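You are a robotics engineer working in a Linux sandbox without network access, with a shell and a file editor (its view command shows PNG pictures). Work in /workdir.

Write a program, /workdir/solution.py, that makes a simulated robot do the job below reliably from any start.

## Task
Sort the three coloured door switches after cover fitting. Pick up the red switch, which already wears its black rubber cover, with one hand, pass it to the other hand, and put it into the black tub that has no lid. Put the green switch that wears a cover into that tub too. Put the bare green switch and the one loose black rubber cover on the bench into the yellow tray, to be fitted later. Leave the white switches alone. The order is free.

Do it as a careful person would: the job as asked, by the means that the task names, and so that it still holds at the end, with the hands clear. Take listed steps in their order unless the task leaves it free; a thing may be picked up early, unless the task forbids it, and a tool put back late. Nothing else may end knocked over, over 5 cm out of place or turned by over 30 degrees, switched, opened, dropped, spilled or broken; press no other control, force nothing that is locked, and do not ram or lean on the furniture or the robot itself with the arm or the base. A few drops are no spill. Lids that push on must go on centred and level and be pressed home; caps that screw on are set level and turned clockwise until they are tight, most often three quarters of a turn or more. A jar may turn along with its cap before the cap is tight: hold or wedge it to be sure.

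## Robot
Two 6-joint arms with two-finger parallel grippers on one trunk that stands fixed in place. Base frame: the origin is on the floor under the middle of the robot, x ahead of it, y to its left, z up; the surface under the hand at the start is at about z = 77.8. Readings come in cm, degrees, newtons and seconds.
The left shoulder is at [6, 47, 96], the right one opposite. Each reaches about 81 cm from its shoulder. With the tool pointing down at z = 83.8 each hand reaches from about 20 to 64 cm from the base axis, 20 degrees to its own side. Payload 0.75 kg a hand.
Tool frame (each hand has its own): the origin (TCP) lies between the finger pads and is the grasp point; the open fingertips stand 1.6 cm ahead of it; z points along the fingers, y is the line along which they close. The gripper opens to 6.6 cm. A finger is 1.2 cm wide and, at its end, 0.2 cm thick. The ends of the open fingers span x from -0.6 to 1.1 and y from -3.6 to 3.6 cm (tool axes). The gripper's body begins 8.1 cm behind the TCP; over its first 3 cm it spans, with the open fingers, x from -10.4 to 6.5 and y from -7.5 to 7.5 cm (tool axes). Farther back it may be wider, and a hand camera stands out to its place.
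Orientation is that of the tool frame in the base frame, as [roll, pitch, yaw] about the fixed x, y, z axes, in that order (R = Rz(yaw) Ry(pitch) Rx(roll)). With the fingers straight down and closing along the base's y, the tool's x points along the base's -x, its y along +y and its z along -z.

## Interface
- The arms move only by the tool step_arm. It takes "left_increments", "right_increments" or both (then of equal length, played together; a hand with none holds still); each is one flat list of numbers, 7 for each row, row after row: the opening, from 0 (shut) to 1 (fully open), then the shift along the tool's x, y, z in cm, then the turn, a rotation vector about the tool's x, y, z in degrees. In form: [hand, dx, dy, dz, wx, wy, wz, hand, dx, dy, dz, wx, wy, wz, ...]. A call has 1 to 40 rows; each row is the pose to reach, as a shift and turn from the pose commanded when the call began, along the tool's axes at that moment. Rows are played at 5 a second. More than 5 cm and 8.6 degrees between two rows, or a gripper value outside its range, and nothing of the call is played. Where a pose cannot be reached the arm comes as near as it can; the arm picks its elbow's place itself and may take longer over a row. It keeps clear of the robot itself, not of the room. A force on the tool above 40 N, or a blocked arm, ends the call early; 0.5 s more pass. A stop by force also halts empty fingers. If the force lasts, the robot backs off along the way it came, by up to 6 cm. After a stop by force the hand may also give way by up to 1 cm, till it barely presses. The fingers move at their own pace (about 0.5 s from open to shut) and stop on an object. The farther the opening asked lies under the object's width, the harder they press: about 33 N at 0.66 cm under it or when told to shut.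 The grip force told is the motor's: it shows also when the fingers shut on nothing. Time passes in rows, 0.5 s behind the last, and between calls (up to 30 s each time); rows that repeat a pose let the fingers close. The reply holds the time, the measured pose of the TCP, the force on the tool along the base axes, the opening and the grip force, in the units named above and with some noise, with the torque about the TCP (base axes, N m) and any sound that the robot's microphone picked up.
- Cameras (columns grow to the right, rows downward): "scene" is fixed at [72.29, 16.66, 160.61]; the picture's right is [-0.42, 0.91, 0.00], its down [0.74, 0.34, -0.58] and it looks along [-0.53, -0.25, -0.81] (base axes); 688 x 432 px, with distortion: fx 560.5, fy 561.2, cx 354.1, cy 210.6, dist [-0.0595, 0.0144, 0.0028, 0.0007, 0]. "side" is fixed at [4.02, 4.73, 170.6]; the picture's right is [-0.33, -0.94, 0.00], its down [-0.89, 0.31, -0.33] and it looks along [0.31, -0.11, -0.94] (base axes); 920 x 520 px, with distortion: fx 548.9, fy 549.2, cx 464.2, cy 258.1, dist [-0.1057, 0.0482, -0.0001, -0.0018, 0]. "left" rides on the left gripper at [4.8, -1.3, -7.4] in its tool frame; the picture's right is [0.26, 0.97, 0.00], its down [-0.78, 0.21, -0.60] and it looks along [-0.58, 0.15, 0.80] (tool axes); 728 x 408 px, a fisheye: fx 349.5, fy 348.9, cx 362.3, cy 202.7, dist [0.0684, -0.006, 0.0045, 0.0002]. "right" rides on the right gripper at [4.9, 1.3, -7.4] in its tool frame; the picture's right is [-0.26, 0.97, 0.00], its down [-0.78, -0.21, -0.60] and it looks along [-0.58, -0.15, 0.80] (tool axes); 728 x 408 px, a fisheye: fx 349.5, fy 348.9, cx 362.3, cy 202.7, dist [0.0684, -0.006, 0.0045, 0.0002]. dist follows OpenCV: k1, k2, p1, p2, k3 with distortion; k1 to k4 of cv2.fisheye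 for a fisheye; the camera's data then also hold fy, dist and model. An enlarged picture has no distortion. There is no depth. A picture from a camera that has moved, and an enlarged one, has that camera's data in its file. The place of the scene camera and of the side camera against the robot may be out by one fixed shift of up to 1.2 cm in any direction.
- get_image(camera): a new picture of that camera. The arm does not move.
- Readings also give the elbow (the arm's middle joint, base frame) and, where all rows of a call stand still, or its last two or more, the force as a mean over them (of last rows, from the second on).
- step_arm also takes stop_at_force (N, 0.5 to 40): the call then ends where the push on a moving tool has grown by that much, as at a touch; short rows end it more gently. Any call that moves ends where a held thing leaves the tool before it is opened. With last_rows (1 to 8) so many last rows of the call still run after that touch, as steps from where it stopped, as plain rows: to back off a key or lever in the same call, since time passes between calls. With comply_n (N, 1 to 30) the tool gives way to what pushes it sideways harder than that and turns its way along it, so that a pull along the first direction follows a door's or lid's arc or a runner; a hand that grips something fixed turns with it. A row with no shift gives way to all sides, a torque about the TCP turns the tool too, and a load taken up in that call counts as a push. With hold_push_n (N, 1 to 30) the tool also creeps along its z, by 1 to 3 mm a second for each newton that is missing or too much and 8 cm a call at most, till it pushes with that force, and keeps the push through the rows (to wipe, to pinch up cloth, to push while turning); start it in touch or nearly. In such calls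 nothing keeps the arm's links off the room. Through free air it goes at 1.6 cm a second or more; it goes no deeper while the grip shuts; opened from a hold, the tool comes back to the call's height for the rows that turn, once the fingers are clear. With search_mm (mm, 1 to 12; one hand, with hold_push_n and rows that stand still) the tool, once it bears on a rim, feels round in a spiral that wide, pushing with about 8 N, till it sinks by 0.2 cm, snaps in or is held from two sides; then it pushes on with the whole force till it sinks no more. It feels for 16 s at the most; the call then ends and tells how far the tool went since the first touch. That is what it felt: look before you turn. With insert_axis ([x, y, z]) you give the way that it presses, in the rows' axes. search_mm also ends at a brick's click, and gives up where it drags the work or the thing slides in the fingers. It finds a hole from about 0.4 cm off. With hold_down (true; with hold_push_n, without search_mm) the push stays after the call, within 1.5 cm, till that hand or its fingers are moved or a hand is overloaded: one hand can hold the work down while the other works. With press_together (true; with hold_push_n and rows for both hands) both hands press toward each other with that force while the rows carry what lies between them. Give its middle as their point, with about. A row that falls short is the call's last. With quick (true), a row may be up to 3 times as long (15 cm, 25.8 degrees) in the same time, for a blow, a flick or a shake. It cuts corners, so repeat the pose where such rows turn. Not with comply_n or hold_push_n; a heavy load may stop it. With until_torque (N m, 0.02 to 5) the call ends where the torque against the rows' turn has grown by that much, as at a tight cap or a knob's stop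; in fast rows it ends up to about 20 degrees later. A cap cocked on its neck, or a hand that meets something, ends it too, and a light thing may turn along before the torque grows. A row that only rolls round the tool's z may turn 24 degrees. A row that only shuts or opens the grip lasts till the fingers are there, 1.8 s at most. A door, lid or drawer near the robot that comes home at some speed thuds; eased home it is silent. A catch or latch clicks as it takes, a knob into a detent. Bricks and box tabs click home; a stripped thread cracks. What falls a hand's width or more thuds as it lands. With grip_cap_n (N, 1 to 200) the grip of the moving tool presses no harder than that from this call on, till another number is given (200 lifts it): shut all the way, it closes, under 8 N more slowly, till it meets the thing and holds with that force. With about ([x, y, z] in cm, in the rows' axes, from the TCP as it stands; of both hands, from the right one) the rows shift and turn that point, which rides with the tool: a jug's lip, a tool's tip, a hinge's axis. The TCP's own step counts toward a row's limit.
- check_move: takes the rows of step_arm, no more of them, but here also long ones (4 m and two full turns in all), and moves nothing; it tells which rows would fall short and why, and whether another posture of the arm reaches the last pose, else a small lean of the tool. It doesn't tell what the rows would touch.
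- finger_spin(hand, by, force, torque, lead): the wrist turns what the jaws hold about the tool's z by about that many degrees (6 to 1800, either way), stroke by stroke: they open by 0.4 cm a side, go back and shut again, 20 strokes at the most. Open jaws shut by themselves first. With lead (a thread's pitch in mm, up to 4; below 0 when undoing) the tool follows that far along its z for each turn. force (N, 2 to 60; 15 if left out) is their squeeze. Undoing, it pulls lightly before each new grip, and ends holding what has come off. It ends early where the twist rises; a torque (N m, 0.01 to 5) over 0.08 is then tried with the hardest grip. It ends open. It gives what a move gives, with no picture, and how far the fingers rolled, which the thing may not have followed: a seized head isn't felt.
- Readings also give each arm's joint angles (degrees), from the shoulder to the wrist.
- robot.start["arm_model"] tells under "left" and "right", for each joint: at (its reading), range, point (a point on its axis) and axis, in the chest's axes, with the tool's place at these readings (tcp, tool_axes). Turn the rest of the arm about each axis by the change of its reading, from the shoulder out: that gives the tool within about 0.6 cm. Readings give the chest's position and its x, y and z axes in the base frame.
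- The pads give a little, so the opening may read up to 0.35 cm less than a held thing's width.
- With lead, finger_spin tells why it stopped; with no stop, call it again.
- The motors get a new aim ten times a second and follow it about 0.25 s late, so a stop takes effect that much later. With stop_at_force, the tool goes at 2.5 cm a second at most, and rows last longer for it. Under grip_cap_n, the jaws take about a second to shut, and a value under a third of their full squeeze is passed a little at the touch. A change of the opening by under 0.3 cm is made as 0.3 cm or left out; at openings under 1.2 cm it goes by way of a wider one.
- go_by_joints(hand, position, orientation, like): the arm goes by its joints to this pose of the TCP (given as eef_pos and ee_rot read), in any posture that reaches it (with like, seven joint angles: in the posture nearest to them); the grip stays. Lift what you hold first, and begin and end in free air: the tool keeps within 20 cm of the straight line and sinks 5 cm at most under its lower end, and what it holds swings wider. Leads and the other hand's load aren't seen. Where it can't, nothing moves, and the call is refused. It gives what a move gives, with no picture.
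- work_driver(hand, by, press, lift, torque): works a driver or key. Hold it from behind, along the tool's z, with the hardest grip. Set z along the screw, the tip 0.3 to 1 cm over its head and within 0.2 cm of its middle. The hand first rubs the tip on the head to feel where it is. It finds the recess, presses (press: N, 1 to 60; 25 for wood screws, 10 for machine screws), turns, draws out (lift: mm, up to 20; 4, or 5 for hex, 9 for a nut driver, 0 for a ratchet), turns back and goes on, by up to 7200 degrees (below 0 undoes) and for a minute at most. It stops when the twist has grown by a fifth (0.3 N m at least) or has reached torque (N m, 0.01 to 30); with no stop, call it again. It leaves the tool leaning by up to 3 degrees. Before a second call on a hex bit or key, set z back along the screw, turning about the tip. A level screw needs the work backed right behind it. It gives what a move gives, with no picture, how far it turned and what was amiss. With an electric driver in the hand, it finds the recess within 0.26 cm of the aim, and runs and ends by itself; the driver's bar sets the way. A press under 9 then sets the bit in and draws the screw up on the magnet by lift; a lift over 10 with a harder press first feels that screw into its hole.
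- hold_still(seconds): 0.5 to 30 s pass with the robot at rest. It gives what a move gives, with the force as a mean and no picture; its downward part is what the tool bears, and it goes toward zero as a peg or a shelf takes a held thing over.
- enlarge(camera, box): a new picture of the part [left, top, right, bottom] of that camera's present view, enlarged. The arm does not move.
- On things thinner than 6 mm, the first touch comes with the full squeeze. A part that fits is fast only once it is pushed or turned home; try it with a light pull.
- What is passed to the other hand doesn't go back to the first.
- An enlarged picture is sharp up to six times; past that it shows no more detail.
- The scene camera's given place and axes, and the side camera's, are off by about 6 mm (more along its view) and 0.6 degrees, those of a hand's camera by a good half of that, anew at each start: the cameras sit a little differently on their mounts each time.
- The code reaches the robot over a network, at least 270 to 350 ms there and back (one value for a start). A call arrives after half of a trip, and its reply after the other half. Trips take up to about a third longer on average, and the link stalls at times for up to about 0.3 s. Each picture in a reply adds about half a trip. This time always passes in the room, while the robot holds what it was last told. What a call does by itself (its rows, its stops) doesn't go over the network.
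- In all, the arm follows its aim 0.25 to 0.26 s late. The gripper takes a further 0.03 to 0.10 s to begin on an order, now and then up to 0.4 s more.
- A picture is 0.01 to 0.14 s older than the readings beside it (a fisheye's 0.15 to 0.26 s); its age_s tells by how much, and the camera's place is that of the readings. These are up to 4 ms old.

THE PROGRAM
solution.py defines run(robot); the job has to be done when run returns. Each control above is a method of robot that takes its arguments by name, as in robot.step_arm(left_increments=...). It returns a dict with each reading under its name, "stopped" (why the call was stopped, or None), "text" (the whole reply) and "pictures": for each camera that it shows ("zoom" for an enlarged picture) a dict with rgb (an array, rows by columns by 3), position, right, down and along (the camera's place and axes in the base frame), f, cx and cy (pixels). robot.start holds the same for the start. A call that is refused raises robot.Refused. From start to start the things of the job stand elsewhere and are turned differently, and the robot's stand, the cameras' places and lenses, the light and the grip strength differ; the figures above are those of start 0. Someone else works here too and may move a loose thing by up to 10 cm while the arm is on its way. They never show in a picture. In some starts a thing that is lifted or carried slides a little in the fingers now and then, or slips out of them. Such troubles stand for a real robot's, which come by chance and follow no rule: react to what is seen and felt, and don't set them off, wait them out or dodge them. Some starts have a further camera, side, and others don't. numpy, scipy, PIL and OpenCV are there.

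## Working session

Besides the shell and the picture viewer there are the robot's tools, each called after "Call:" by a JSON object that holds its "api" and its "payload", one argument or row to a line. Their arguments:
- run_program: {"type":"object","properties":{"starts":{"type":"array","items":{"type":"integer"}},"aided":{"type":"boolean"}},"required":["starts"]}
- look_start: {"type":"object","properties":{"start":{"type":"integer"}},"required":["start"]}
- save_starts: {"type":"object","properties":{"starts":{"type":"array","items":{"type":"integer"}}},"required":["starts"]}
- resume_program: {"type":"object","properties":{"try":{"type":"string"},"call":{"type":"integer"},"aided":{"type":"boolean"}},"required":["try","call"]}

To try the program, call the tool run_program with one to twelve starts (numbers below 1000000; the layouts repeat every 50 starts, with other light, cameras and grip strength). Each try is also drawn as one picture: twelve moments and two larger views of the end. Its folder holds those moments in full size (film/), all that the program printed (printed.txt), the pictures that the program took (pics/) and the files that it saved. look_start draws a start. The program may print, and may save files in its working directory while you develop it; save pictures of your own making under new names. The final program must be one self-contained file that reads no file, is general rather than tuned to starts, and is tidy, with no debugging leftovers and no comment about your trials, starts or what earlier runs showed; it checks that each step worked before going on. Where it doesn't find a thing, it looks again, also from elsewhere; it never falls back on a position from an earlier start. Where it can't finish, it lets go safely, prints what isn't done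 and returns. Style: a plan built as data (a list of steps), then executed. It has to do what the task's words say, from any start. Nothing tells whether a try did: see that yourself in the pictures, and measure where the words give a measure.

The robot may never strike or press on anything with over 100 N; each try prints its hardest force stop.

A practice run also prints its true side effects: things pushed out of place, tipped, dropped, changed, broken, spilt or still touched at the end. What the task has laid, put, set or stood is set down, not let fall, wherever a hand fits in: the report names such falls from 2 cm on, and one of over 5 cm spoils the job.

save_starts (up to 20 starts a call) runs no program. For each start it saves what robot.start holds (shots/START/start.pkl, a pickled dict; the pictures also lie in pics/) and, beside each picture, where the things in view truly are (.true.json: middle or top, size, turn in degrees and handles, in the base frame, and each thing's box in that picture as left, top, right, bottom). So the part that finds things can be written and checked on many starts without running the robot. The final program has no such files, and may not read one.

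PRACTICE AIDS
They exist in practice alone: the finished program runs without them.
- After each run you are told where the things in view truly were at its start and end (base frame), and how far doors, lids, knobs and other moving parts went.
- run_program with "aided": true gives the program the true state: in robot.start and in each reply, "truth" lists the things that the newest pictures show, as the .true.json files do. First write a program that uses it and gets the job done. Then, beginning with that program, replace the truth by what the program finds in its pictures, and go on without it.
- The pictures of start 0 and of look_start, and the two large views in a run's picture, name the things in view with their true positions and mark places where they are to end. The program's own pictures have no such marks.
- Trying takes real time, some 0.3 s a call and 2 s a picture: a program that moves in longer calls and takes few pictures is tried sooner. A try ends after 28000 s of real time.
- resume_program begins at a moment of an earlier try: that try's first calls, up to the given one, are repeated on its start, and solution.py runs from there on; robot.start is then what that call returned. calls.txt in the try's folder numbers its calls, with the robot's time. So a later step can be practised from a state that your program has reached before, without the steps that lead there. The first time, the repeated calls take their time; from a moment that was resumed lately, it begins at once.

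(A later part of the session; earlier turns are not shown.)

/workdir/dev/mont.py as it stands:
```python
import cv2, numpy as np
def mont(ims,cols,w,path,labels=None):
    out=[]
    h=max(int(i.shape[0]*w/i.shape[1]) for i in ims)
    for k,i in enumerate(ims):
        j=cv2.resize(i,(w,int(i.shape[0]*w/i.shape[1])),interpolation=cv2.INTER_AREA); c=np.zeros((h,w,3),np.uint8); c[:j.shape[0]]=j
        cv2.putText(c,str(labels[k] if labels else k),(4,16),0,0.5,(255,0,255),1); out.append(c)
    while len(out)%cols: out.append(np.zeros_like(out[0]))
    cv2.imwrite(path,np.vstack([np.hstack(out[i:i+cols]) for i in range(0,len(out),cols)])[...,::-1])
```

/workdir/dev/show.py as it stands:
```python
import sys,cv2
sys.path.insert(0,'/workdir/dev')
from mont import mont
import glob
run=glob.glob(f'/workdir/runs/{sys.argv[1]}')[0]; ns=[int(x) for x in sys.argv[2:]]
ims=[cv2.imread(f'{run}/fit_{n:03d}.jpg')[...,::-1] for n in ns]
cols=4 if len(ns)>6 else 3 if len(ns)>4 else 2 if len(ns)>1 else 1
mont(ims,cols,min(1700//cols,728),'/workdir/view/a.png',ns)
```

Call:
{"api": "run_program", "payload": {
  "starts": [27,30,35,31,32]
}}

```text
start 27: the program ran to its end; ended at 1007 s after 508 calls; force stops 1, the hardest at 54 N; side effects: master was dropped, not set down; master/cap was dropped, not set down; red master switch was let fall 7 cm into its place; rubber cover was let fall 8 cm into its place; picture: runs/013_start27/film.png
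truly, at the start (base frame, cm): red master switch middle [41.1, -18.4, 78.9], turned -90.0 degrees; upper black tub middle [50.5, 0.9, 81.1], turned -90.0 degrees; green master switch middle [50.1, -16.4, 78.9], turned -90.0 degrees; green master switch middle [36.2, 10.6, 78.6], turned -90.0 degrees; yellow rework tray middle [41.8, 26.7, 80.0], turned 22.0 degrees; rubber cover middle [35.0, 0.6, 78.6], turned -90.0 degrees; switch plunger middle [34.3, 12.0, 78.7], slid to 0.0 (shut 0.0, open 0.8); cover's boot middle [38.4, -17.0, 78.9], slid to 0.0 (shut 0.0, open 0.4); rubber cover middle [39.4, -18.4, 78.9], turned -90.0 degrees; cover's boot middle [35.0, 2.0, 79.6], slid to 0.0 (shut 0.0, open 0.4); cover's boot middle [47.4, -15.0, 78.9], slid to 0.0 (shut 0.0, open 0.4); rubber cover middle [48.4, -16.4, 78.9], turned -90.0 degrees; bare door switch middle [63.3, -27.1, 78.8], turned 70.0 degrees; switch plunger middle [61.5, -32.6, 78.9], slid to 0.0 (shut 0.0, open 0.8); bare door switch middle [64.9, -28.7, 80.8], turned 90.0 degrees; bare door switch middle [60.4, -36.8, 79.8], turned -52.0 degrees
truly, at the end (base frame, cm): red master switch middle [51.0, 2.2, 79.2], turned -53.0 degrees; upper black tub middle [50.4, 0.9, 81.1], turned -90.0 degrees; green master switch middle [46.3, 0.8, 79.2], turned 3.0 degrees; green master switch middle [38.7, 25.3, 79.0], turned -141.0 degrees; yellow rework tray middle [41.8, 26.7, 80.0], turned 22.0 degrees; rubber cover middle [28.3, 15.4, 78.6], turned -4.0 degrees; switch plunger middle [38.5, 27.7, 79.1], slid to 0.0 (shut 0.0, open 0.8); cover's boot middle [26.7, 15.6, 78.1], slid to 0.01 (shut 0.0, open 0.4); bare door switch middle [60.4, -36.8, 79.8], turned -52.0 degrees; switch plunger middle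 [61.5, -32.6, 78.9], slid to 0.0 (shut 0.0, open 0.8); bare door switch middle [62.5, -35.1, 78.8], turned 169.0 degrees; bare door switch middle [63.7, -31.7, 78.8], turned 75.0 degrees; switch plunger middle [63.5, -37.3, 78.9], slid to 0.0 (shut 0.0, open 0.8); switch plunger middle [65.5, -36.6, 81.1], slid to 0.01 (shut 0.0, open 0.8); bare door switch middle [64.9, -28.7, 80.8], turned 90.0 degrees; bare door switch middle [64.2, -33.1, 80.2], turned -103.0 degrees
truly, parts that move: switch plunger slides from 0 (shut) to 8 (open) mm: 0 at the start, 0 to 0.1 on the way, 0.1 at the end; cover's boot slides from 0 (shut) to 4 (open) mm: 0 at the start, 0 to 0.1 on the way, 0.1 at the end
0 FAULT no side camera
17.4 FAULT moved bare green switch [-5.21 -1.18  0.  ]
28.2 pick bare green switch: the left camera does not show the bare green switch where it was seen
84.7 FAULT drop bare green switch from left at [40.36 25.6  81.38] width 0.0
84.7 put bare green switch: the bare green switch has left the left hand
94.8 the bare green switch has come to lie in the tray and is left there
150.0 FAULT drop loose cover from left at [36.78 13.63 88.77] width 0.03
150.0 put loose cover: the loose cover has left the left hand
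199.8 pick loose cover: the left arm was stopped: stopped in row 9 (left hand): the force on the tool passed its limit at 54 N (the readings are from after the stop); the commanded pose is now the measured one
270.2 pick loose cover: the left camera does not show the loose cover where it was seen
408.1 pick loose cover: no camera shows the loose cover
469.1 pick loose cover: the left camera does not show the loose cover where it was seen
604.5 pick loose cover: no camera shows the loose cover
665.8 pick loose cover: the left camera does not show the loose cover where it was seen
674.0 FAULT moved covered green switch [-6.08  3.31  0.  ]
684.9 pick covered green switch: the right camera does not show the covered green switch where it was seen
740.5 FAULT drop covered green switch from right at [ 48.85 -18.29  88.52] width 0.0
740.5 put covered green switch: the covered green switch has left the right hand
992.2 FAULT drop red switch from left at [51.83  2.12 88.8 ] width 0.0
992.2 put red switch: the red switch has left the left hand
1002.1 the red switch has come to lie in the tub and is left there
1002.1 NOT DONE: pick loose cover

start 30: the program ran to its end; ended at 933 s after 528 calls; force stops 0; side effects: master was dropped, not set down; green master switch was let fall 8 cm into its place; picture: runs/013_start30/film.png
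truly, at the start (base frame, cm): red master switch middle [36.1, -23.4, 78.9], turned -90.0 degrees; upper black tub middle [45.5, -4.1, 81.1], turned -90.0 degrees; green master switch middle [45.1, -21.4, 78.9], turned -90.0 degrees; green master switch middle [31.2, 5.6, 78.6], turned -90.0 degrees; yellow rework tray middle [34.8, 19.0, 80.0], turned -101.0 degrees; rubber cover middle [30.0, -4.4, 78.6], turned -90.0 degrees; rubber cover middle [34.4, -23.4, 78.9], turned -90.0 degrees; cover's boot middle [33.4, -22.0, 78.9], slid to 0.0 (shut 0.0, open 0.4); cover's boot middle [42.4, -20.0, 78.9], slid to 0.0 (shut 0.0, open 0.4); rubber cover middle [43.4, -21.4, 78.9], turned -90.0 degrees; cover's boot middle [30.0, -3.0, 79.6], slid to 0.0 (shut 0.0, open 0.4); switch plunger middle [29.3, 7.0, 78.7], slid to 0.0 (shut 0.0, open 0.8); bare door switch middle [58.3, -32.1, 78.8], turned 70.0 degrees; bare door switch middle [59.9, -33.7, 80.8], turned 90.0 degrees; bare door switch middle [55.4, -41.8, 79.8], turned -52.0 degrees; bare door switch middle [58.7, -36.7, 78.8], turned 75.0 degrees
truly, at the end (base frame, cm): red master switch middle [39.0, -0.1, 79.6], turned -79.0 degrees; upper black tub middle [45.3, -4.0, 81.1], turned -91.0 degrees; green master switch middle [45.3, -4.6, 79.3], turned 72.0 degrees; green master switch middle [39.9, 18.2, 79.0], turned -95.0 degrees; yellow rework tray middle [40.3, 21.0, 80.0], turned -102.0 degrees; rubber cover middle [41.3, 23.6, 79.0], turned 43.0 degrees; switch plunger middle [38.0, 19.8, 79.1], slid to 0.0 (shut 0.0, open 0.8); cover's boot middle [40.2, 22.4, 78.5], slid to 0.01 (shut 0.0, open 0.4); switch plunger middle [53.5, -41.3, 78.6], slid to 0.01 (shut 0.0, open 0.8); bare door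 switch middle [55.4, -41.8, 79.8], turned -52.0 degrees; bare door switch middle [58.7, -36.7, 78.8], turned 75.0 degrees; bare door switch middle [59.9, -33.7, 80.8], turned 90.0 degrees; bare door switch middle [57.5, -40.1, 78.8], turned 169.0 degrees; bare door switch middle [58.3, -32.1, 78.8], turned 70.0 degrees; bare door switch middle [59.2, -38.1, 80.2], turned -103.0 degrees; bare door switch middle [61.0, -37.9, 81.3], turned 101.0 degrees
truly, parts that move: cover's boot slides from 0 (shut) to 4 (open) mm: 0 at the start, 0 to 0.1 on the way, 0.1 at the end; switch plunger slides from 0 (shut) to 8 (open) mm: 0 at the start, 0 to 0.1 on the way, 0.1 at the end
63.8 FAULT drop bare green switch from left at [31.21  8.92 88.79] width 0.0
63.8 put bare green switch: the bare green switch has left the left hand
194.4 FAULT drop loose cover from left at [32.97 11.95 89.09] width 0.0
194.4 put loose cover: the loose cover has left the left hand
281.0 inspect loose cover: the loose cover is not seen in the tray
431.4 pick loose cover: no camera shows the loose cover
499.6 pick loose cover: the left camera does not show the loose cover where it was seen
539.0 pick loose cover: no hand that may take the loose cover reaches it
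611.2 pick loose cover: the left camera does not show the loose cover where it was seen
751.1 pick loose cover: no camera shows the loose cover
797.2 FAULT drop covered green switch from right at [43.94 -8.2  89.33] width 0.0
797.2 put covered green switch: the covered green switch has left the right hand
804.3 the covered green switch has come to lie in the tub and is left there
804.3 FAULT moved red switch [4.03 0.63 0.  ]
929.5 NOT DONE: pick loose cover

start 35: the program ran to its end; ended at 552 s after 244 calls; force stops 0; side effects: master was dropped, not set down; green master switch was let fall 10 cm into its place; picture: runs/013_start35/film.png
truly, at the start (base frame, cm): red master switch middle [36.1, -18.4, 78.9], turned -90.0 degrees; upper black tub middle [45.5, 0.9, 81.1], turned -90.0 degrees; green master switch middle [45.1, -16.4, 78.9], turned -90.0 degrees; green master switch middle [31.2, 10.6, 78.6], turned -90.0 degrees; yellow rework tray middle [34.1, 22.7, 80.0], turned 19.0 degrees; rubber cover middle [30.0, 0.6, 78.6], turned -90.0 degrees; switch plunger middle [29.3, 12.0, 78.7], slid to 0.0 (shut 0.0, open 0.8); cover's boot middle [33.4, -17.0, 78.9], slid to 0.0 (shut 0.0, open 0.4); cover's boot middle [30.0, 2.0, 79.6], slid to 0.0 (shut 0.0, open 0.4); rubber cover middle [34.4, -18.4, 78.9], turned -90.0 degrees; cover's boot middle [42.4, -15.0, 78.9], slid to 0.0 (shut 0.0, open 0.4); rubber cover middle [43.4, -16.4, 78.9], turned -90.0 degrees
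truly, at the end (base frame, cm): red master switch middle [45.8, 5.1, 79.3], turned -35.0 degrees; upper black tub middle [45.4, 0.9, 81.1], turned -90.0 degrees; green master switch middle [40.7, 0.3, 79.0], turned 57.0 degrees; green master switch middle [37.7, 23.1, 79.0], turned -67.0 degrees; yellow rework tray middle [33.8, 22.7, 80.0], turned 18.0 degrees; rubber cover middle [30.7, 22.2, 79.0], turned -97.0 degrees; cover's boot middle [30.9, 23.5, 80.0], slid to 0.0 (shut 0.0, open 0.4); switch plunger middle [35.4, 23.6, 79.1], slid to 0.0 (shut 0.0, open 0.8); bare door switch middle [55.4, -36.9, 79.8], turned -52.0 degrees; switch plunger middle [56.5, -32.6, 78.9], slid to 0.0 (shut 0.0, open 0.8); bare door switch middle [57.5, -35.2, 78.8], turned 169.0 degrees; bare door switch middle [58.7, -31.8, 78.8], turned 75.0 degrees; switch plunger middle [60.5, -36.6, 81.1], slid to 0.01 (shut 0.0, open 0.8); bare door switch middle [59.9, -28.8, 80.8], turned 90.0 degrees; bare door switch middle [59.2, -33.1, 80.2], turned -103.0 degrees; bare door switch middle [58.3, -27.1, 78.8], turned 70.0 degrees
truly, parts that move: switch plunger slides from 0 (shut) to 8 (open) mm: 0 at the start, 0 to 0.1 on the way, 0.1 at the end; cover's boot slides from 0 (shut) to 4 (open) mm: 0 at the start, 0 to 0 on the way, 0 at the end
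0 FAULT no side camera
13.8 FAULT moved bare green switch [-3.9  -7.97  0.  ]
34.2 pick bare green switch: the left camera does not show the bare green switch where it was seen
110.0 FAULT drop bare green switch from left at [31.34 11.21 86.24] width 0.0
110.0 pick bare green switch: the bare green switch has left the left hand
355.5 FAULT drop covered green switch from right at [42.75 -1.73 90.2 ] width 0.0
355.5 put covered green switch: the covered green switch has left the right hand
363.6 the covered green switch has come to lie in the tub and is left there
410.2 FAULT drop red switch from right at [ 31.86 -11.85  89.53] width 0.0
410.2 hand_over red switch: the red switch has left the right hand
546.5 All four parts are sorted.

start 31: the program ran to its end; ended at 342 s after 176 calls; force stops 0; side effects: master was dropped, not set down; master was dropped, not set down; green master switch was let fall 8 cm into its place; green master switch was let fall 9 cm into its place; picture: runs/013_start31/film.png
truly, at the start (base frame, cm): red master switch middle [36.1, -18.4, 78.9], turned -90.0 degrees; upper black tub middle [45.5, 0.9, 81.1], turned -90.0 degrees; green master switch middle [45.1, -16.4, 78.9], turned -90.0 degrees; green master switch middle [31.2, 10.6, 78.6], turned -90.0 degrees; yellow rework tray middle [42.8, 29.3, 80.2], turned 5.0 degrees; rubber cover middle [30.0, 0.6, 78.6], turned -90.0 degrees; cover's boot middle [33.4, -17.0, 78.9], slid to 0.0 (shut 0.0, open 0.4); rubber cover middle [34.4, -18.4, 78.9], turned -90.0 degrees; switch plunger middle [29.3, 12.0, 78.7], slid to 0.0 (shut 0.0, open 0.8); cover's boot middle [30.0, 2.0, 79.6], slid to 0.0 (shut 0.0, open 0.4); cover's boot middle [42.4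, -15.0, 78.9], slid to 0.0 (shut 0.0, open 0.4); rubber cover middle [43.4, -16.4, 78.9], turned -90.0 degrees; bare door switch middle [58.3, -27.1, 78.8], turned 70.0 degrees; bare door switch middle [59.9, -28.7, 80.8], turned 90.0 degrees; bare door switch middle [55.4, -36.8, 79.8], turned -52.0 degrees; bare door switch middle [58.7, -31.7, 78.8], turned 75.0 degrees
truly, at the end (base frame, cm): red master switch middle [43.3, 3.1, 79.2], turned -32.0 degrees; upper black tub middle [45.7, 0.9, 81.1], turned -90.0 degrees; green master switch middle [42.2, -0.6, 79.0], turned 176.0 degrees; green master switch middle [38.0, 26.8, 79.0], turned -127.0 degrees; yellow rework tray middle [42.8, 29.3, 80.1], turned 5.0 degrees; rubber cover middle [45.2, 30.3, 79.1], turned -84.0 degrees; switch plunger middle [37.2, 29.1, 79.2], slid to 0.0 (shut 0.0, open 0.8); cover's boot middle [45.1, 31.7, 80.1], slid to 0.0 (shut 0.0, open 0.4); bare door switch middle [55.4, -36.8, 79.8], turned -52.0 degrees; bare door switch middle [57.5, -35.1, 78.8], turned 169.0 degrees; bare door switch middle [58.7, -31.7, 78.8], turned 75.0 degrees; bare door switch middle [59.9, -28.7, 80.8], turned 90.0 degrees; bare door switch middle [59.2, -33.1, 80.2], turned -103.0 degrees; bare door switch middle [59.8, -40.1, 80.5], turned -63.0 degrees; bare door switch middle [58.3, -27.1, 78.8], turned 70.0 degrees; bare door switch middle [62.1, -37.8, 83.2], turned 157.0 degrees
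truly, parts that move: cover's boot slides from 0 (shut) to 4 (open) mm: 0 at the start, 0 to 0 on the way, 0 at the end; switch plunger slides from 0 (shut) to 8 (open) mm: 0 at the start, 0 to 0.1 on the way, 0 at the end
0 FAULT no side camera
57.3 FAULT drop bare green switch from left at [40.13 26.76 88.82] width 0.0
57.3 put bare green switch: the bare green switch has left the left hand
66.3 the bare green switch has come to lie in the tray and is left there
78.5 FAULT moved loose cover [1.32 1.68 0.  ]
206.1 FAULT drop covered green switch from right at [42.91 -1.23 87.74] width 0.0
206.1 put covered green switch: the covered green switch has left the right hand
215.7 the covered green switch has come to lie in the tub and is left there
336.8 All four parts are sorted.

start 32: the program ran to its end; ended at 637 s after 309 calls; force stops 0; side effects: master/cap was dropped, not set down; rubber cover was let fall 6 cm into its place; picture: runs/013_start32/film.png
truly, at the start (base frame, cm): red master switch middle [36.1, -13.4, 78.9], turned -90.0 degrees; upper black tub middle [45.5, 5.9, 81.1], turned -90.0 degrees; green master switch middle [45.1, -11.4, 78.9], turned -90.0 degrees; green master switch middle [31.2, 15.6, 78.6], turned -90.0 degrees; yellow rework tray middle [40.8, 31.4, 80.0], turned 8.0 degrees; rubber cover middle [30.0, 5.6, 78.6], turned -90.0 degrees; cover's boot middle [33.4, -12.0, 78.9], slid to 0.0 (shut 0.0, open 0.4); rubber cover middle [34.4, -13.4, 78.9], turned -90.0 degrees; cover's boot middle [42.4, -10.0, 78.9], slid to 0.0 (shut 0.0, open 0.4); switch plunger middle [29.3, 17.0, 78.7], slid to 0.0 (shut 0.0, open 0.8); rubber cover middle [43.4, -11.4, 78.9], turned -90.0 degrees; cover's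 boot middle [30.0, 7.0, 79.6], slid to 0.0 (shut 0.0, open 0.4); bare door switch middle [58.3, -22.1, 78.8], turned 70.0 degrees; bare door switch middle [59.9, -23.7, 80.8], turned 90.0 degrees; bare door switch middle [61.2, -19.7, 78.8], turned -75.0 degrees; switch plunger middle [56.5, -27.6, 78.9], slid to 0.0 (shut 0.0, open 0.8)
truly, at the end (base frame, cm): red master switch middle [47.5, 7.6, 79.0], turned -76.0 degrees; upper black tub middle [45.2, 5.9, 81.1], turned -91.0 degrees; green master switch middle [40.3, 8.3, 79.2], turned -172.0 degrees; green master switch middle [38.4, 32.9, 79.0], turned -160.0 degrees; yellow rework tray middle [40.8, 31.5, 80.0], turned 8.0 degrees; rubber cover middle [40.3, 33.1, 80.2], turned 105.0 degrees; switch plunger middle [39.0, 35.2, 79.1], slid to 0.0 (shut 0.0, open 0.8); cover's boot middle [40.6, 31.6, 79.4], slid to -0.0 (shut 0.0, open 0.4); bare door switch middle [55.4, -31.8, 79.8], turned -52.0 degrees; switch plunger middle [56.5, -27.6, 78.9], slid to 0.0 (shut 0.0, open 0.8); switch plunger middle [59.9, -33.3, 81.0], slid to 0.0 (shut 0.0, open 0.8); bare door switch middle [57.5, -30.1, 78.8], turned 169.0 degrees; switch plunger middle [58.5, -32.3, 78.9], slid to 0.0 (shut 0.0, open 0.8); switch plunger middle [60.5, -31.6, 81.1], slid to 0.01 (shut 0.0, open 0.8); bare door switch middle [59.8, -35.1, 80.5], turned -63.0 degrees; bare door switch middle [58.7, -26.7, 78.8], turned 75.0 degrees
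truly, parts that move: cover's boot slides from 0 (shut) to 4 (open) mm: 0 at the start, 0 to 2.9 on the way, -0 at the end; switch plunger slides from 0 (shut) to 8 (open) mm: 0 at the start, 0 to 0.1 on the way, 0.1 at the end
50.4 FAULT drop bare green switch from left at [31.89 16.68 86.22] width 0.0
50.4 pick bare green switch: the bare green switch has left the left hand
102.1 pick bare green switch: the left fingers are not round the bare green switch
239.8 FAULT drop loose cover from left at [40.4  27.21 88.5 ] width 0.0
239.8 put loose cover: the loose cover has left the left hand
249.5 the loose cover has come to lie in the tray and is left there
306.8 FAULT drop covered green switch from right at [43.24 -7.4  89.39] width 0.0
306.8 put covered green switch: the covered green switch has left the right hand
418.6 FAULT moved red switch [-6.33 -1.57  0.  ]
430.4 pick red switch: the right camera does not show the red switch where it was seen
482.7 FAULT drop red switch from right at [30.12 -3.95 90.01] width 0.0
482.7 hand_over red switch: the red switch has left the right hand
631.0 All four parts are sorted.
```

```bash
cd /workdir && sed -n '/FAULT drop loose/,/no camera shows/p' runs/013_start27/trace.txt | grep -v "rate " | cut -c1-170 | head -50; echo; grep -v "rate " runs/013_start30/trace.txt | cut -c1-170 | sed -n '7,125p' | grep -v "left at\|covered green"
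```

```text
FAULT drop loose cover from left at [36.78 13.63 88.77] width 0.03
put loose cover: the loose cover has left the left hand
[ 152.1] ===== pick loose cover tray
[ 159.9]    #40 refine tray sc 0.90 seen 0.92 at [41.97 26.05 80.21] moved [0.07 0.03 0.09] rot [-0. -0.  0.]
[ 166.1]    #41 refine tray sc 0.94 seen 0.71 at [41.96 25.65 80.17] moved [ 0.06 -0.37  0.06] rot [-1. -1.  1.]
[ 168.9]    #42 refine tray sc 0.96 seen 0.80 at [42.1  25.34 80.25] moved [ 0.2  -0.68  0.14] rot [-0. -1.  0.]
[ 168.9]    #43 measure_lying loose cover sc 0.40 seen 1.00 at [ 38.79 -19.59  78.91] x [0.01 1.   0.  ] y [-1.    0.01 -0.  ]
[ 168.9]    #44 measure_lying loose cover sc 0.52 seen 0.36 at [ 48.4  -12.59  78.89] x [ 1.   -0.07 -0.04] y [ 0.04 -0.01  1.  ]
[ 176.5]    #45 measure_lying loose cover sc 0.94 seen 0.91 at [ 39.51 -21.23  79.04] x [ 0.01  1.   -0.06] y [-1.    0.01  0.02]
[ 176.5]    #46 measure_lying loose cover sc 0.75 seen 0.86 at [27.45 12.64 78.95] x [-0.98 -0.18 -0.04] y [-0.17  0.97 -0.15]
[ 182.8]    #47 measure_lying loose cover sc 0.75 seen 0.70 at [27.71 13.21 79.05] x [-0.97 -0.23 -0.07] y [-0.23  0.97  0.01]
[ 182.8]    #48 refine tub sc 0.34 seen 0.26 at [50.23 -0.97 81.1 ] moved [-0.01 -0.69  0.03] rot [-0. -0. -0.]
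[ 182.8]    #49 refine tray sc 0.87 seen 0.68 at [41.62 25.51 79.86] moved [-0.15 -0.44 -0.28] rot [-2. -1.  1.]
[ 189.0]    left opening 2.6 -> 2.72 force 0.0 F [6.7, -11.7, -2.3] [0.9, 0.1, -0.2]
[ 191.1]    grasp left tab axis [0. 1. 0.] along [0. 0. 1.] q [ 57.79  26.81 105.94  -5.15  46.5   74.57]
[ 193.2]    left at [28.81 12.48 85.84] err [ 0.12 -0.26  0.07] rot 0.3 F [1.8, -3.0, 6.7]
[ 193.2]    #50 measure_again loose cover sc 0.75 seen 0.75 at [28.07 13.52 77.93] moved [ 0.37  0.31 -1.13] rot [-10.   1.  -3.]
[ 196.5]    left at [29.17 13.73 81.07] err [-0.16  0.1  -0.09] rot 0.3 F [2.4, -4.5, 5.4]
[ 196.5]    #51 measure_again loose cover sc 0.95 seen 0.73 at [27.81 13.49 77.73] moved [-0.27 -0.04 -0.2 ] rot [-4. -4.  0.]
[ 199.8]    STOPPED call 105 stopped in row 9 (left hand): the force on the tool passed its limit at 54 N (the readings are from after the stop); the commanded pose is no
pick loose cover: the left arm was stopped: stopped in row 9 (left hand): the force on the tool passed its limit at 54 N (the readings are from after the stop); the comma
[ 205.4] ===== pick loose cover tray
[ 209.8]    #54 refine tray sc 0.91 seen 0.92 at [41.97 26.05 80.21] moved [0.07 0.03 0.1 ] rot [-0. -0.  0.]
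[ 215.8]    #55 refine tray sc 0.93 seen 0.71 at [41.93 25.64 80.15] moved [ 0.03 -0.37  0.04] rot [-1. -1.  1.]
[ 218.6]    #56 refine tray sc 0.96 seen 0.79 at [42.12 25.34 80.27] moved [ 0.22 -0.67  0.15] rot [-0. -1.  0.]
[ 218.6]    #57 measure_lying loose cover sc 0.41 seen 1.00 at [ 38.79 -19.58  78.92] x [0.02 1.   0.01] y [-1.    0.02 -0.  ]
[ 218.6]    #58 measure_lying loose cover sc 0.50 seen 0.36 at [ 48.7  -12.67  78.82] x [ 1.   -0.04 -0.02] y [ 0.02 -0.    1.  ]
[ 226.1]    #59 measure_lying loose cover sc 0.93 seen 0.75 at [ 39.56 -21.23  79.04] x [ 0.01  1.   -0.06] y [-1.    0.01  0.02]
[ 226.1]    #60 measure_lying loose cover sc 0.95 seen 0.88 at [27.67 13.45 78.45] x [-0.95  0.07  0.31] y [-0.32  0.   -0.95]
[ 239.9]    #61 measure_lying loose cover sc 0.98 seen 0.71 at [28.94 15.6  78.4 ] x [-0.93  0.13  0.35] y [-0.33  0.13 -0.93]
[ 239.9]    #62 measure_lying loose cover sc 0.85 seen 0.97 at [ 46.54 -17.6   78.93] x [0.06 1.   0.01] y [-1.    0.06  0.01]
[ 239.9]    #63 measure_lying loose cover sc 0.92 seen 0.94 at [ 37.87 -19.09  78.98] x [0.05 1.   0.01] y [-1.    0.05  0.05]
[ 249.9]    #64 measure_lying loose cover sc 0.99 seen 0.76 at [28.45 13.67 78.49] x [-0.96  0.06  0.28] y [-0.28  0.07 -0.96]
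[ 256.6]    #65 measure_lying loose cover sc 0.92 seen 0.61 at [ 39.59 -17.89  78.97] x [0.08 1.   0.04] y [-1.    0.08  0.01]
[ 263.5]    #66 measure_lying loose cover sc 0.97 seen 0.75 at [29.26 14.27 78.49] x [-0.96  0.05  0.27] y [-0.27  0.08 -0.96]
[ 270.2]    #67 measure_lying loose cover sc 0.98 seen 1.00 at [27.68 14.1  78.45] x [-0.95  0.07  0.31] y [-0.31  0.06 -0.95]
pick loose cover: the left camera does not show the loose cover where it was seen
[ 274.2] ===== pick loose cover tray
[ 278.5]    #70 refine tray sc 0.91 seen 0.92 at [41.97 26.05 80.21] moved [0.07 0.03 0.09] rot [-0. -0.  0.]
[ 282.8]    #71 refine tray sc 0.94 seen 0.70 at [41.97 25.62 80.16] moved [ 0.07 -0.4   0.04] rot [-1. -1.  0.]
[ 285.8]    #72 refine tray sc 0.96 seen 0.79 at [42.1  25.37 80.27] moved [ 0.2  -0.65  0.15] rot [-0. -1.  0.]
[ 285.8]    #73 measure_lying loose cover sc 0.41 seen 1.00 at [ 38.79 -19.58  78.92] x [0.02 1.   0.01] y [-1.    0.02 -0.  ]
[ 285.8]    #74 measure_lying loose cover sc 0.53 seen 0.37 at [ 48.43 -12.6   78.88] x [ 1.   -0.06 -0.04] y [ 0.04 -0.01  1.  ]
[ 293.4]    #75 measure_lying loose cover sc 0.95 seen 0.87 at [ 39.52 -21.23  79.04] x [ 0.01  1.   -0.06] y [-1.    0.01  0.02]
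[ 302.8]    #76 measure_lying loose cover sc 0.98 seen 0.64 at [28.94 15.59 78.42] x [-0.93  0.13  0.35] y [-0.33  0.14 -0.93]
[ 302.8]    #77 measure_lying loose cover sc 0.85 seen 0.97 at [ 46.53 -17.59  78.93] x [0.06 1.   0.01] y [-1.    0.06  0.01]
[ 302.8]    #78 measure_lying loose cover sc 0.93 seen 0.94 at [ 37.86 -19.11  78.98] x [0.05 1.   0.01] y [-1.    0.05  0.05]
[ 318.0]    #79 measure_lying loose cover sc 0.89 seen 0.77 at [ 39.59 -17.95  79.06] x [0.03 1.   0.07] y [-1.    0.03  0.06]
[ 324.8]    #80 measure_lying loose cover sc 0.89 seen 0.16 at [46.    2.97 78.4 ] x [ 0.92 -0.15  0.35] y [ 0.35 -0.06 -0.94]
[ 331.9]    #81 measure_lying loose cover sc 0.91 seen 0.96 at [ 49.32 -19.64  79.03] x [ 0.01  1.   -0.05] y [-1.    0.01  0.01]

[  13.0] ===== pick bare green switch tray
[  13.0]    #1 measure_container tub sc 0.82 seen 0.76 at [44.15 -3.97 80.91] x [ 1.    0.02 -0.  ] y [-0.02  1.   -0.  ]
[  13.0]    #2 measure_container tray sc 0.64 seen 1.00 at [33.43 18.83 79.97] x [ 0.17  0.98 -0.  ] y [-0.98  0.17  0.  ]
[  13.0]    #3 measure_lying bare green switch sc 0.76 seen 1.00 at [29.55  5.59 78.69] x [-0.02  1.    0.01] y [-0.99 -0.02  0.11]
[  24.2]    #5 measure_lying bare green switch sc 0.83 seen 1.00 at [31.01  6.6  78.65] x [-0.01  1.    0.03] y [-1.   -0.01  0.08]
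[  24.2]    #7 refine tub sc 0.95 seen 0.40 at [45.45 -3.28 80.93] moved [1.3  0.69 0.03] rot [ 0.  0. -1.]
[  24.2]    #8 refine tray sc 0.72 seen 0.70 at [34.96 19.54 80.43] moved [1.53 0.7  0.47] rot [ 0.  1. -2.]
[  30.8]    left opening 4.0 -> 4.22 force 0.1 F [-8.4, 15.9, -1.8] [4.5, 2.0, 0.6]
[  38.3]    grasp left socket axis [0. 1. 0.] along [ 0.  0. -1.] q [ 57.06  40.24  81.31   3.15  62.39 -34.13]
[  41.8]    #9 measure_again bare green switch sc 0.91 seen 1.00 at [31.08  6.36 78.32] moved [ 0.08 -0.24 -0.33] rot [ 0.  1. -0.]
[  44.7]    #10 measure_again bare green switch sc 0.88 seen 1.00 at [31.09  6.27 78.41] moved [ 0.   -0.1   0.09] rot [ 0.  0. -0.]
[  49.2]    left ease [31.32  5.73 79.5 ] err [-0.12 -0.    0.31] rot 0.4 touch True F [-9.1, 15.1, 6.8]
[  49.2]    #11 measure_again bare green switch sc 0.89 seen 0.98 at [31.1   6.18 78.47] moved [ 0.02 -0.09  0.06] rot [-0. -0.  0.]
[  53.5]    left opening 0.0 -> 1.96 force 15.9 F [-4.2, 9.2, 6.2] [2.4, 1.2, 0.0]
[  56.4]    #12 measure_again bare green switch sc 0.89 seen 0.76 at [31.07  6.21 87.32] moved [ 0.01 -0.09  0.12] rot [ 1.  1. -0.]
[  56.4] ===== put bare green switch tray
put bare green switch: the bare green switch has left the left hand
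[  65.8] ===== pick bare green switch tray
[  73.3]    #15 measure_container tray sc 0.80 seen 1.00 at [38.53 20.84 79.96] x [ 0.17  0.99 -0.01] y [-0.99  0.17  0.  ]
[  73.3]    #16 refine tray sc 0.83 seen 1.00 at [38.59 20.95 79.85] moved [ 0.06  0.11 -0.11] rot [-1.  0. -0.]
[  73.3]    #17 refine tray sc 0.96 seen 0.90 at [40.6  21.39 80.07] moved [2.07 0.55 0.11] rot [-0. -0. -1.]
[  81.0]    #18 refine tray sc 0.78 seen 0.72 at [39.8  21.76 80.02] moved [1.27 0.92 0.06] rot [ 1. -1. -2.]
[  83.9]    #19 refine tray sc 0.82 seen 0.93 at [39.69 22.07 80.06] moved [1.16 1.23 0.1 ] rot [ 0. -1. -1.]
[  83.9]    #20 measure_lying bare green switch sc 0.77 seen 1.00 at [29.31  8.59 78.69] x [0.   1.   0.01] y [-0.99  0.    0.11]
[  90.6]    #22 measure_lying bare green switch sc 0.79 seen 1.00 at [30.75  9.67 78.65] x [0.02 1.   0.03] y [-1.    0.01  0.08]
[  90.6]    #24 refine tub sc 0.90 seen 0.37 at [46.11 -3.69 80.72] moved [ 0.41 -0.32  0.03] rot [-1.  0.  0.]
[  90.6]    #25 refine tray sc 0.97 seen 0.50 at [40.46 21.68 80.12] moved [0.37 0.25 0.37] rot [ 0. -1. -3.]
[  96.3]    left opening 3.6 -> 3.59 force 0.0 F [-9.7, 14.9, -2.6] [0.8, 0.7, -0.9]
[  98.2]    grasp left body axis [1. 0. 0.] along [ 0.  0. -1.] q [53.45 35.15 91.21  3.16 58.25 50.78]
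[ 101.6]    #26 measure_again bare green switch sc 0.92 seen 1.00 at [30.73  9.47 78.31] moved [-0.02 -0.2  -0.34] rot [2. 1. 0.]
[ 104.5]    #27 measure_again bare green switch sc 0.85 seen 1.00 at [30.77  9.35 78.38] moved [ 0.05 -0.12  0.07] rot [-0.  0. -0.]
[ 107.8]    left ease [31.98 10.28 79.39] err [0.08 0.09 0.23] rot 0.4 touch False F [5.0, -6.4, 11.9]
[ 107.8]    #28 measure_again bare green switch sc 0.84 seen 1.00 at [30.79  9.25 78.44] moved [ 0.02 -0.1   0.06] rot [-1.  0. -0.]
[ 111.9]    left opening 0.0 -> 2.26 force 16.5 F [5.2, -7.8, 11.9] [1.0, -0.2, -0.5]
[ 114.7]    #29 measure_again bare green switch sc 0.79 seen 0.77 at [30.8   9.47 87.27] moved [0.02 0.02 0.08] rot [-0.  0.  1.]
[ 114.7] ===== put bare green switch tray
[ 118.7]    #30 measure_again bare green switch sc 0.85 seen 0.78 at [39.45 18.4  88.12] moved [-0.02 -0.02 -0.02] rot [-0. -0. -0.]
[ 118.7]    #32 refine tray sc 0.81 seen 0.42 at [39.78 21.7  79.97] moved [-0.27  0.23  0.24] rot [ 1.  1. -2.]
[ 118.7]    set_down [40.33 19.8  80.2 ] z [-0.   -0.21 -0.98] q [ 33.88  27.47 104.68  14.95  42.12  23.21] gap 2.9
[ 125.6]    left ease [40.47 19.99 80.79] err [ 0.14  0.19 -0.01] rot 0.4 touch False F [3.0, -1.7, 5.7]
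[ 127.3]    left ease [40.2  19.56 80.17] err [-0.13 -0.24 -0.03] rot 0.1 touch False F [-5.3, 4.2, 4.3]
[ 130.1]    left ease [40.37 19.6  80.07] err [ 0.04 -0.2   0.47] rot 0.7 touch True F [-3.2, 1.5, 6.1]
[ 131.6]    left ease [40.37 19.84 80.27] err [ 0.    0.24 -0.1 ] rot 0.7 touch False F [2.4, -2.0, -10.2]
[ 133.4]    left opening 3.7 -> 3.66 force 0.1 F [3.8, -2.2, 1.5] [0.8, -0.3, 0.3]
[ 133.4] ===== inspect bare green switch tray
[ 140.2]    #34 refine tray sc 0.81 seen 1.00 at [38.74 21.26 79.87] moved [ 0.21  0.42 -0.09] rot [-1.  0. -1.]
[ 140.2] ===== pick loose cover tray
[ 140.2]    #37 measure_lying loose cover sc 0.88 seen 1.00 at [29.01 -4.25 78.85] x [-0.01  1.   -0.02] y [0.02 0.02 1.  ]
[ 154.7]    #38 measure_lying loose cover sc 0.94 seen 1.00 at [30.35 -3.62 78.85] x [0.   1.   0.03] y [-0.01 -0.03  1.  ]
[ 154.7]    #39 refine tub sc 1.00 seen 0.08 at [46.94 -3.59 80.72] moved [ 1.28 -0.25  0.05] rot [-0. -0.  1.]
[ 154.7]    #40 refine tray sc 0.89 seen 0.23 at [40.46 22.52 79.81] moved [0.42 1.06 0.09] rot [-0.  1. -1.]
[ 158.5]    left opening 4.1 -> 4.11 force 0.0 F [3.7, -7.5, -4.6] [0.6, 0.2, 0.0]
[ 160.1]    grasp left middle axis [0. 0. 1.] along [-0.21 -0.98  0.  ] q [ 62.41  45.65  71.22   5.68  53.81 149.18]
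[ 163.6]    #41 measure_again loose cover sc 0.77 seen 1.00 at [30.35 -3.72 78.32] moved [-0.   -0.1  -0.53] rot [1. 1. 0.]
[ 168.2]    #42 measure_again loose cover sc 0.84 seen 1.00 at [30.35 -3.86 78.43] moved [-0.   -0.14  0.11] rot [-1.  2.  0.]
[ 171.3]    left ease [30.53 -3.16 79.24] err [0.15 0.14 0.16] rot 0.3 touch False F [-10.4, 17.5, 5.5]
[ 171.3]    #43 measure_again loose cover sc 0.89 seen 1.00 at [30.33 -3.94 78.44] moved [-0.01 -0.08  0.01] rot [ 1.  2. -0.]
[ 174.6]    left ease [30.63 -3.29 79.34] err [0.24 0.09 0.25] rot 0.4 touch True F [-5.9, 6.9, 4.7]
[ 178.0]    left opening 0.0 -> 2.18 force 16.5 F [-5.6, 9.1, 4.2] [-0.4, 0.6, 0.2]
[ 180.8]    #44 measure_again loose cover sc 0.87 seen 0.65 at [30.16 -3.76 87.32] moved [0.02 0.03 0.17] rot [-1. -0.  2.]
[ 180.8] ===== put loose cover tray
put loose cover: the loose cover has left the left hand
[ 196.5] ===== pick loose cover tray
[ 200.8]    #47 refine tray sc 0.81 seen 1.00 at [38.74 21.26 79.87] moved [ 0.21  0.42 -0.09] rot [-1.  0. -1.]
[ 200.8]    #48 refine tray sc 0.94 seen 0.91 at [40.78 21.72 80.08] moved [2.25 0.88 0.11] rot [-0. -0. -1.]
[ 208.0]    #49 refine tray sc 0.75 seen 0.71 at [40.01 22.08 80.02] moved [1.48 1.24 0.06] rot [ 1. -1. -2.]
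[ 210.8]    #50 refine tray sc 0.80 seen 0.93 at [39.85 22.36 80.07] moved [1.32 1.52 0.11] rot [ 0. -1. -2.]
[ 210.8]    #51 measure_lying loose cover sc 0.51 seen 0.95 at [26.78 11.72 79.  ] x [-0.99  0.16 -0.06] y [-0.16 -0.98 -0.07]
[ 216.2]    #52 measure_lying loose cover sc 0.72 seen 0.78 at [28.41 13.26 79.22] x [-0.97  0.21 -0.14] y [-0.22 -0.98  0.03]
[ 216.2]    #53 refine tub sc 0.71 seen 0.47 at [45.76 -3.18 80.73] moved [0.13 0.19 0.08] rot [ 1. -1. -0.]
[ 216.2]    #54 refine tray sc 0.93 seen 0.57 at [40.98 22.03 80.12] moved [0.97 0.6  0.41] rot [ 1. -2. -3.]
[ 220.6]    left opening 2.6 -> 2.59 force 0.0 F [-1.5, 2.6, 2.3] [0.0, 0.2, 0.3]
[ 222.6]    grasp left tab axis [0. 1. 0.] along [ 0.  0. -1.] q [ 56.7   23.45 111.92  -7.09  37.83  49.45]
[ 224.6]    #55 measure_again loose cover sc 0.74 seen 0.74 at [28.44 13.35 78.79] moved [ 0.03  0.09 -0.44] rot [-6.  1.  4.]
[ 227.7]    #56 measure_again loose cover sc 0.72 seen 0.77 at [28.4  13.24 78.48] moved [-0.04 -0.11 -0.3 ] rot [-3. -0.  0.]
[ 232.5]    left ease [29.67 13.82 79.57] err [-0.02 -0.    0.38] rot 0.1 touch True F [0.3, -0.3, 14.4]
[ 232.5]    #57 measure_again loose cover sc 0.75 seen 0.76 at [28.35 13.18 78.55] moved [-0.05 -0.05  0.06] rot [-1. -1.  0.]
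[ 237.0]    left opening 0.0 -> 0.7 force 20.5 F [0.0, 2.1, 8.0] [0.0, 0.1, -0.6]
[ 240.0]    #58 measure_again loose cover sc 0.84 seen 0.65 at [28.02 13.32 88.96] moved [-0.05  0.18  0.5 ] rot [ 1.  9. -2.]
[ 240.0] ===== put loose cover tray
[ 245.5]    #59 measure_again loose cover sc 0.72 seen 0.64 at [40.72 24.4  87.82] moved [ 0.01  0.   -0.  ] rot [-0.  1. -0.]
[ 245.5]    #61 measure_container tray sc 0.75 seen 0.93 at [38.73 21.3  79.99] x [ 0.18  0.98 -0.  ] y [-0.98  0.18  0.  ]
[ 245.5]    #62 refine tray sc 0.78 seen 0.31 at [40.15 21.89 80.02] moved [-0.06  0.01  0.29] rot [ 1.  0. -1.]
[ 245.5]    set_down [41.56 25.91 79.95] z [ 0.    0.21 -0.98] q [ 35.36  30.96  98.74 -11.5   57.85  72.1 ] gap 2.3
[ 252.5]    left ease [41.39 25.72 80.42] err [-0.17 -0.19 -0.13] rot 0.7 touch False F [1.2, -0.5, 6.2]
[ 254.2]    left ease [41.64 26.   80.07] err [0.08 0.09 0.12] rot 0.5 touch False F [3.9, -3.6, 6.4]
[ 257.1]    left ease [41.86 25.75 80.03] err [ 0.3  -0.16  0.68] rot 0.9 touch True F [-9.0, 7.8, 2.6]
[ 258.5]    left ease [41.54 25.74 80.13] err [-0.32 -0.01 -0.2 ] rot 0.9 touch False F [-2.0, 3.0, -8.8]
[ 261.0]    left opening 2.0 -> 2.0 force 0.0 F [-1.6, 0.6, -0.7] [-0.8, 0.9, -0.3]
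[ 261.0] ===== inspect loose cover tray
[ 267.6]    #64 measure_container tray sc 0.81 seen 1.00 at [38.87 20.97 79.97] x [ 0.19  0.98 -0.01] y [-0.98  0.19  0.  ]
[ 267.6]    #65 refine tray sc 0.81 seen 1.00 at [38.94 21.07 79.87] moved [ 0.07  0.1  -0.1 ] rot [-1.  0. -0.]
[ 267.6]    #66 measure_lying loose cover sc 0.51 seen 1.00 at [40.02 23.54 78.4 ] x [-0.68 -0.65  0.35] y [-0.23 -0.27 -0.94]
[ 267.6]    #67 refine tray sc 0.91 seen 0.93 at [40.96 21.51 80.08] moved [2.09 0.54 0.12] rot [-0. -0. -1.]
[ 267.6]    #68 measure_lying loose cover sc 0.89 seen 1.00 at [41.64 24.28 78.41] x [-0.68 -0.65  0.35] y [-0.31 -0.18 -0.94]
[ 277.0]    #69 refine tray sc 0.89 seen 0.68 at [40.2  21.87 79.87] moved [ 1.32  0.9  -0.1 ] rot [ 1. -1. -0.]
[ 277.0]    #70 measure_lying loose cover sc 0.86 seen 1.00 at [41.33 24.41 78.52] x [-0.68 -0.69  0.25] y [-0.12 -0.23 -0.96]
[ 281.0]    #71 refine tray sc 0.89 seen 0.76 at [40.14 22.15 79.83] moved [ 1.26  1.18 -0.14] rot [ 1. -1. -0.]
[ 281.0]    #72 measure_lying loose cover sc 0.88 seen 1.00 at [41.28 24.71 78.49] x [-0.68 -0.68  0.28] y [-0.12 -0.27 -0.95]
inspect loose cover: the loose cover is not seen in the tray
[ 284.9] ===== pick loose cover tray
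[ 287.5]    #75 refine tray sc 0.81 seen 1.00 at [38.94 21.07 79.87] moved [ 0.06  0.1  -0.1 ] rot [-1.  0. -0.]
[ 287.5]    #76 measure_lying loose cover sc 0.51 seen 1.00 at [40.01 23.54 78.41] x [-0.68 -0.65  0.34] y [-0.21 -0.27 -0.94]
[ 287.5]    #77 refine tray sc 0.91 seen 0.93 at [40.96 21.51 80.08] moved [2.09 0.54 0.12] rot [-0. -0. -1.]
[ 287.5]    #78 measure_lying loose cover sc 0.89 seen 1.00 at [41.64 24.28 78.41] x [-0.68 -0.65  0.34] y [-0.31 -0.17 -0.94]
```

```bash
cd /workdir && python3 dev/show.py 013_start27 46 47 50 51 60 67 && cp view/a.png view/b.png && python3 dev/show.py 013_start30 5 9 10 11 12 22 66 70
```

```text
(no output)
```

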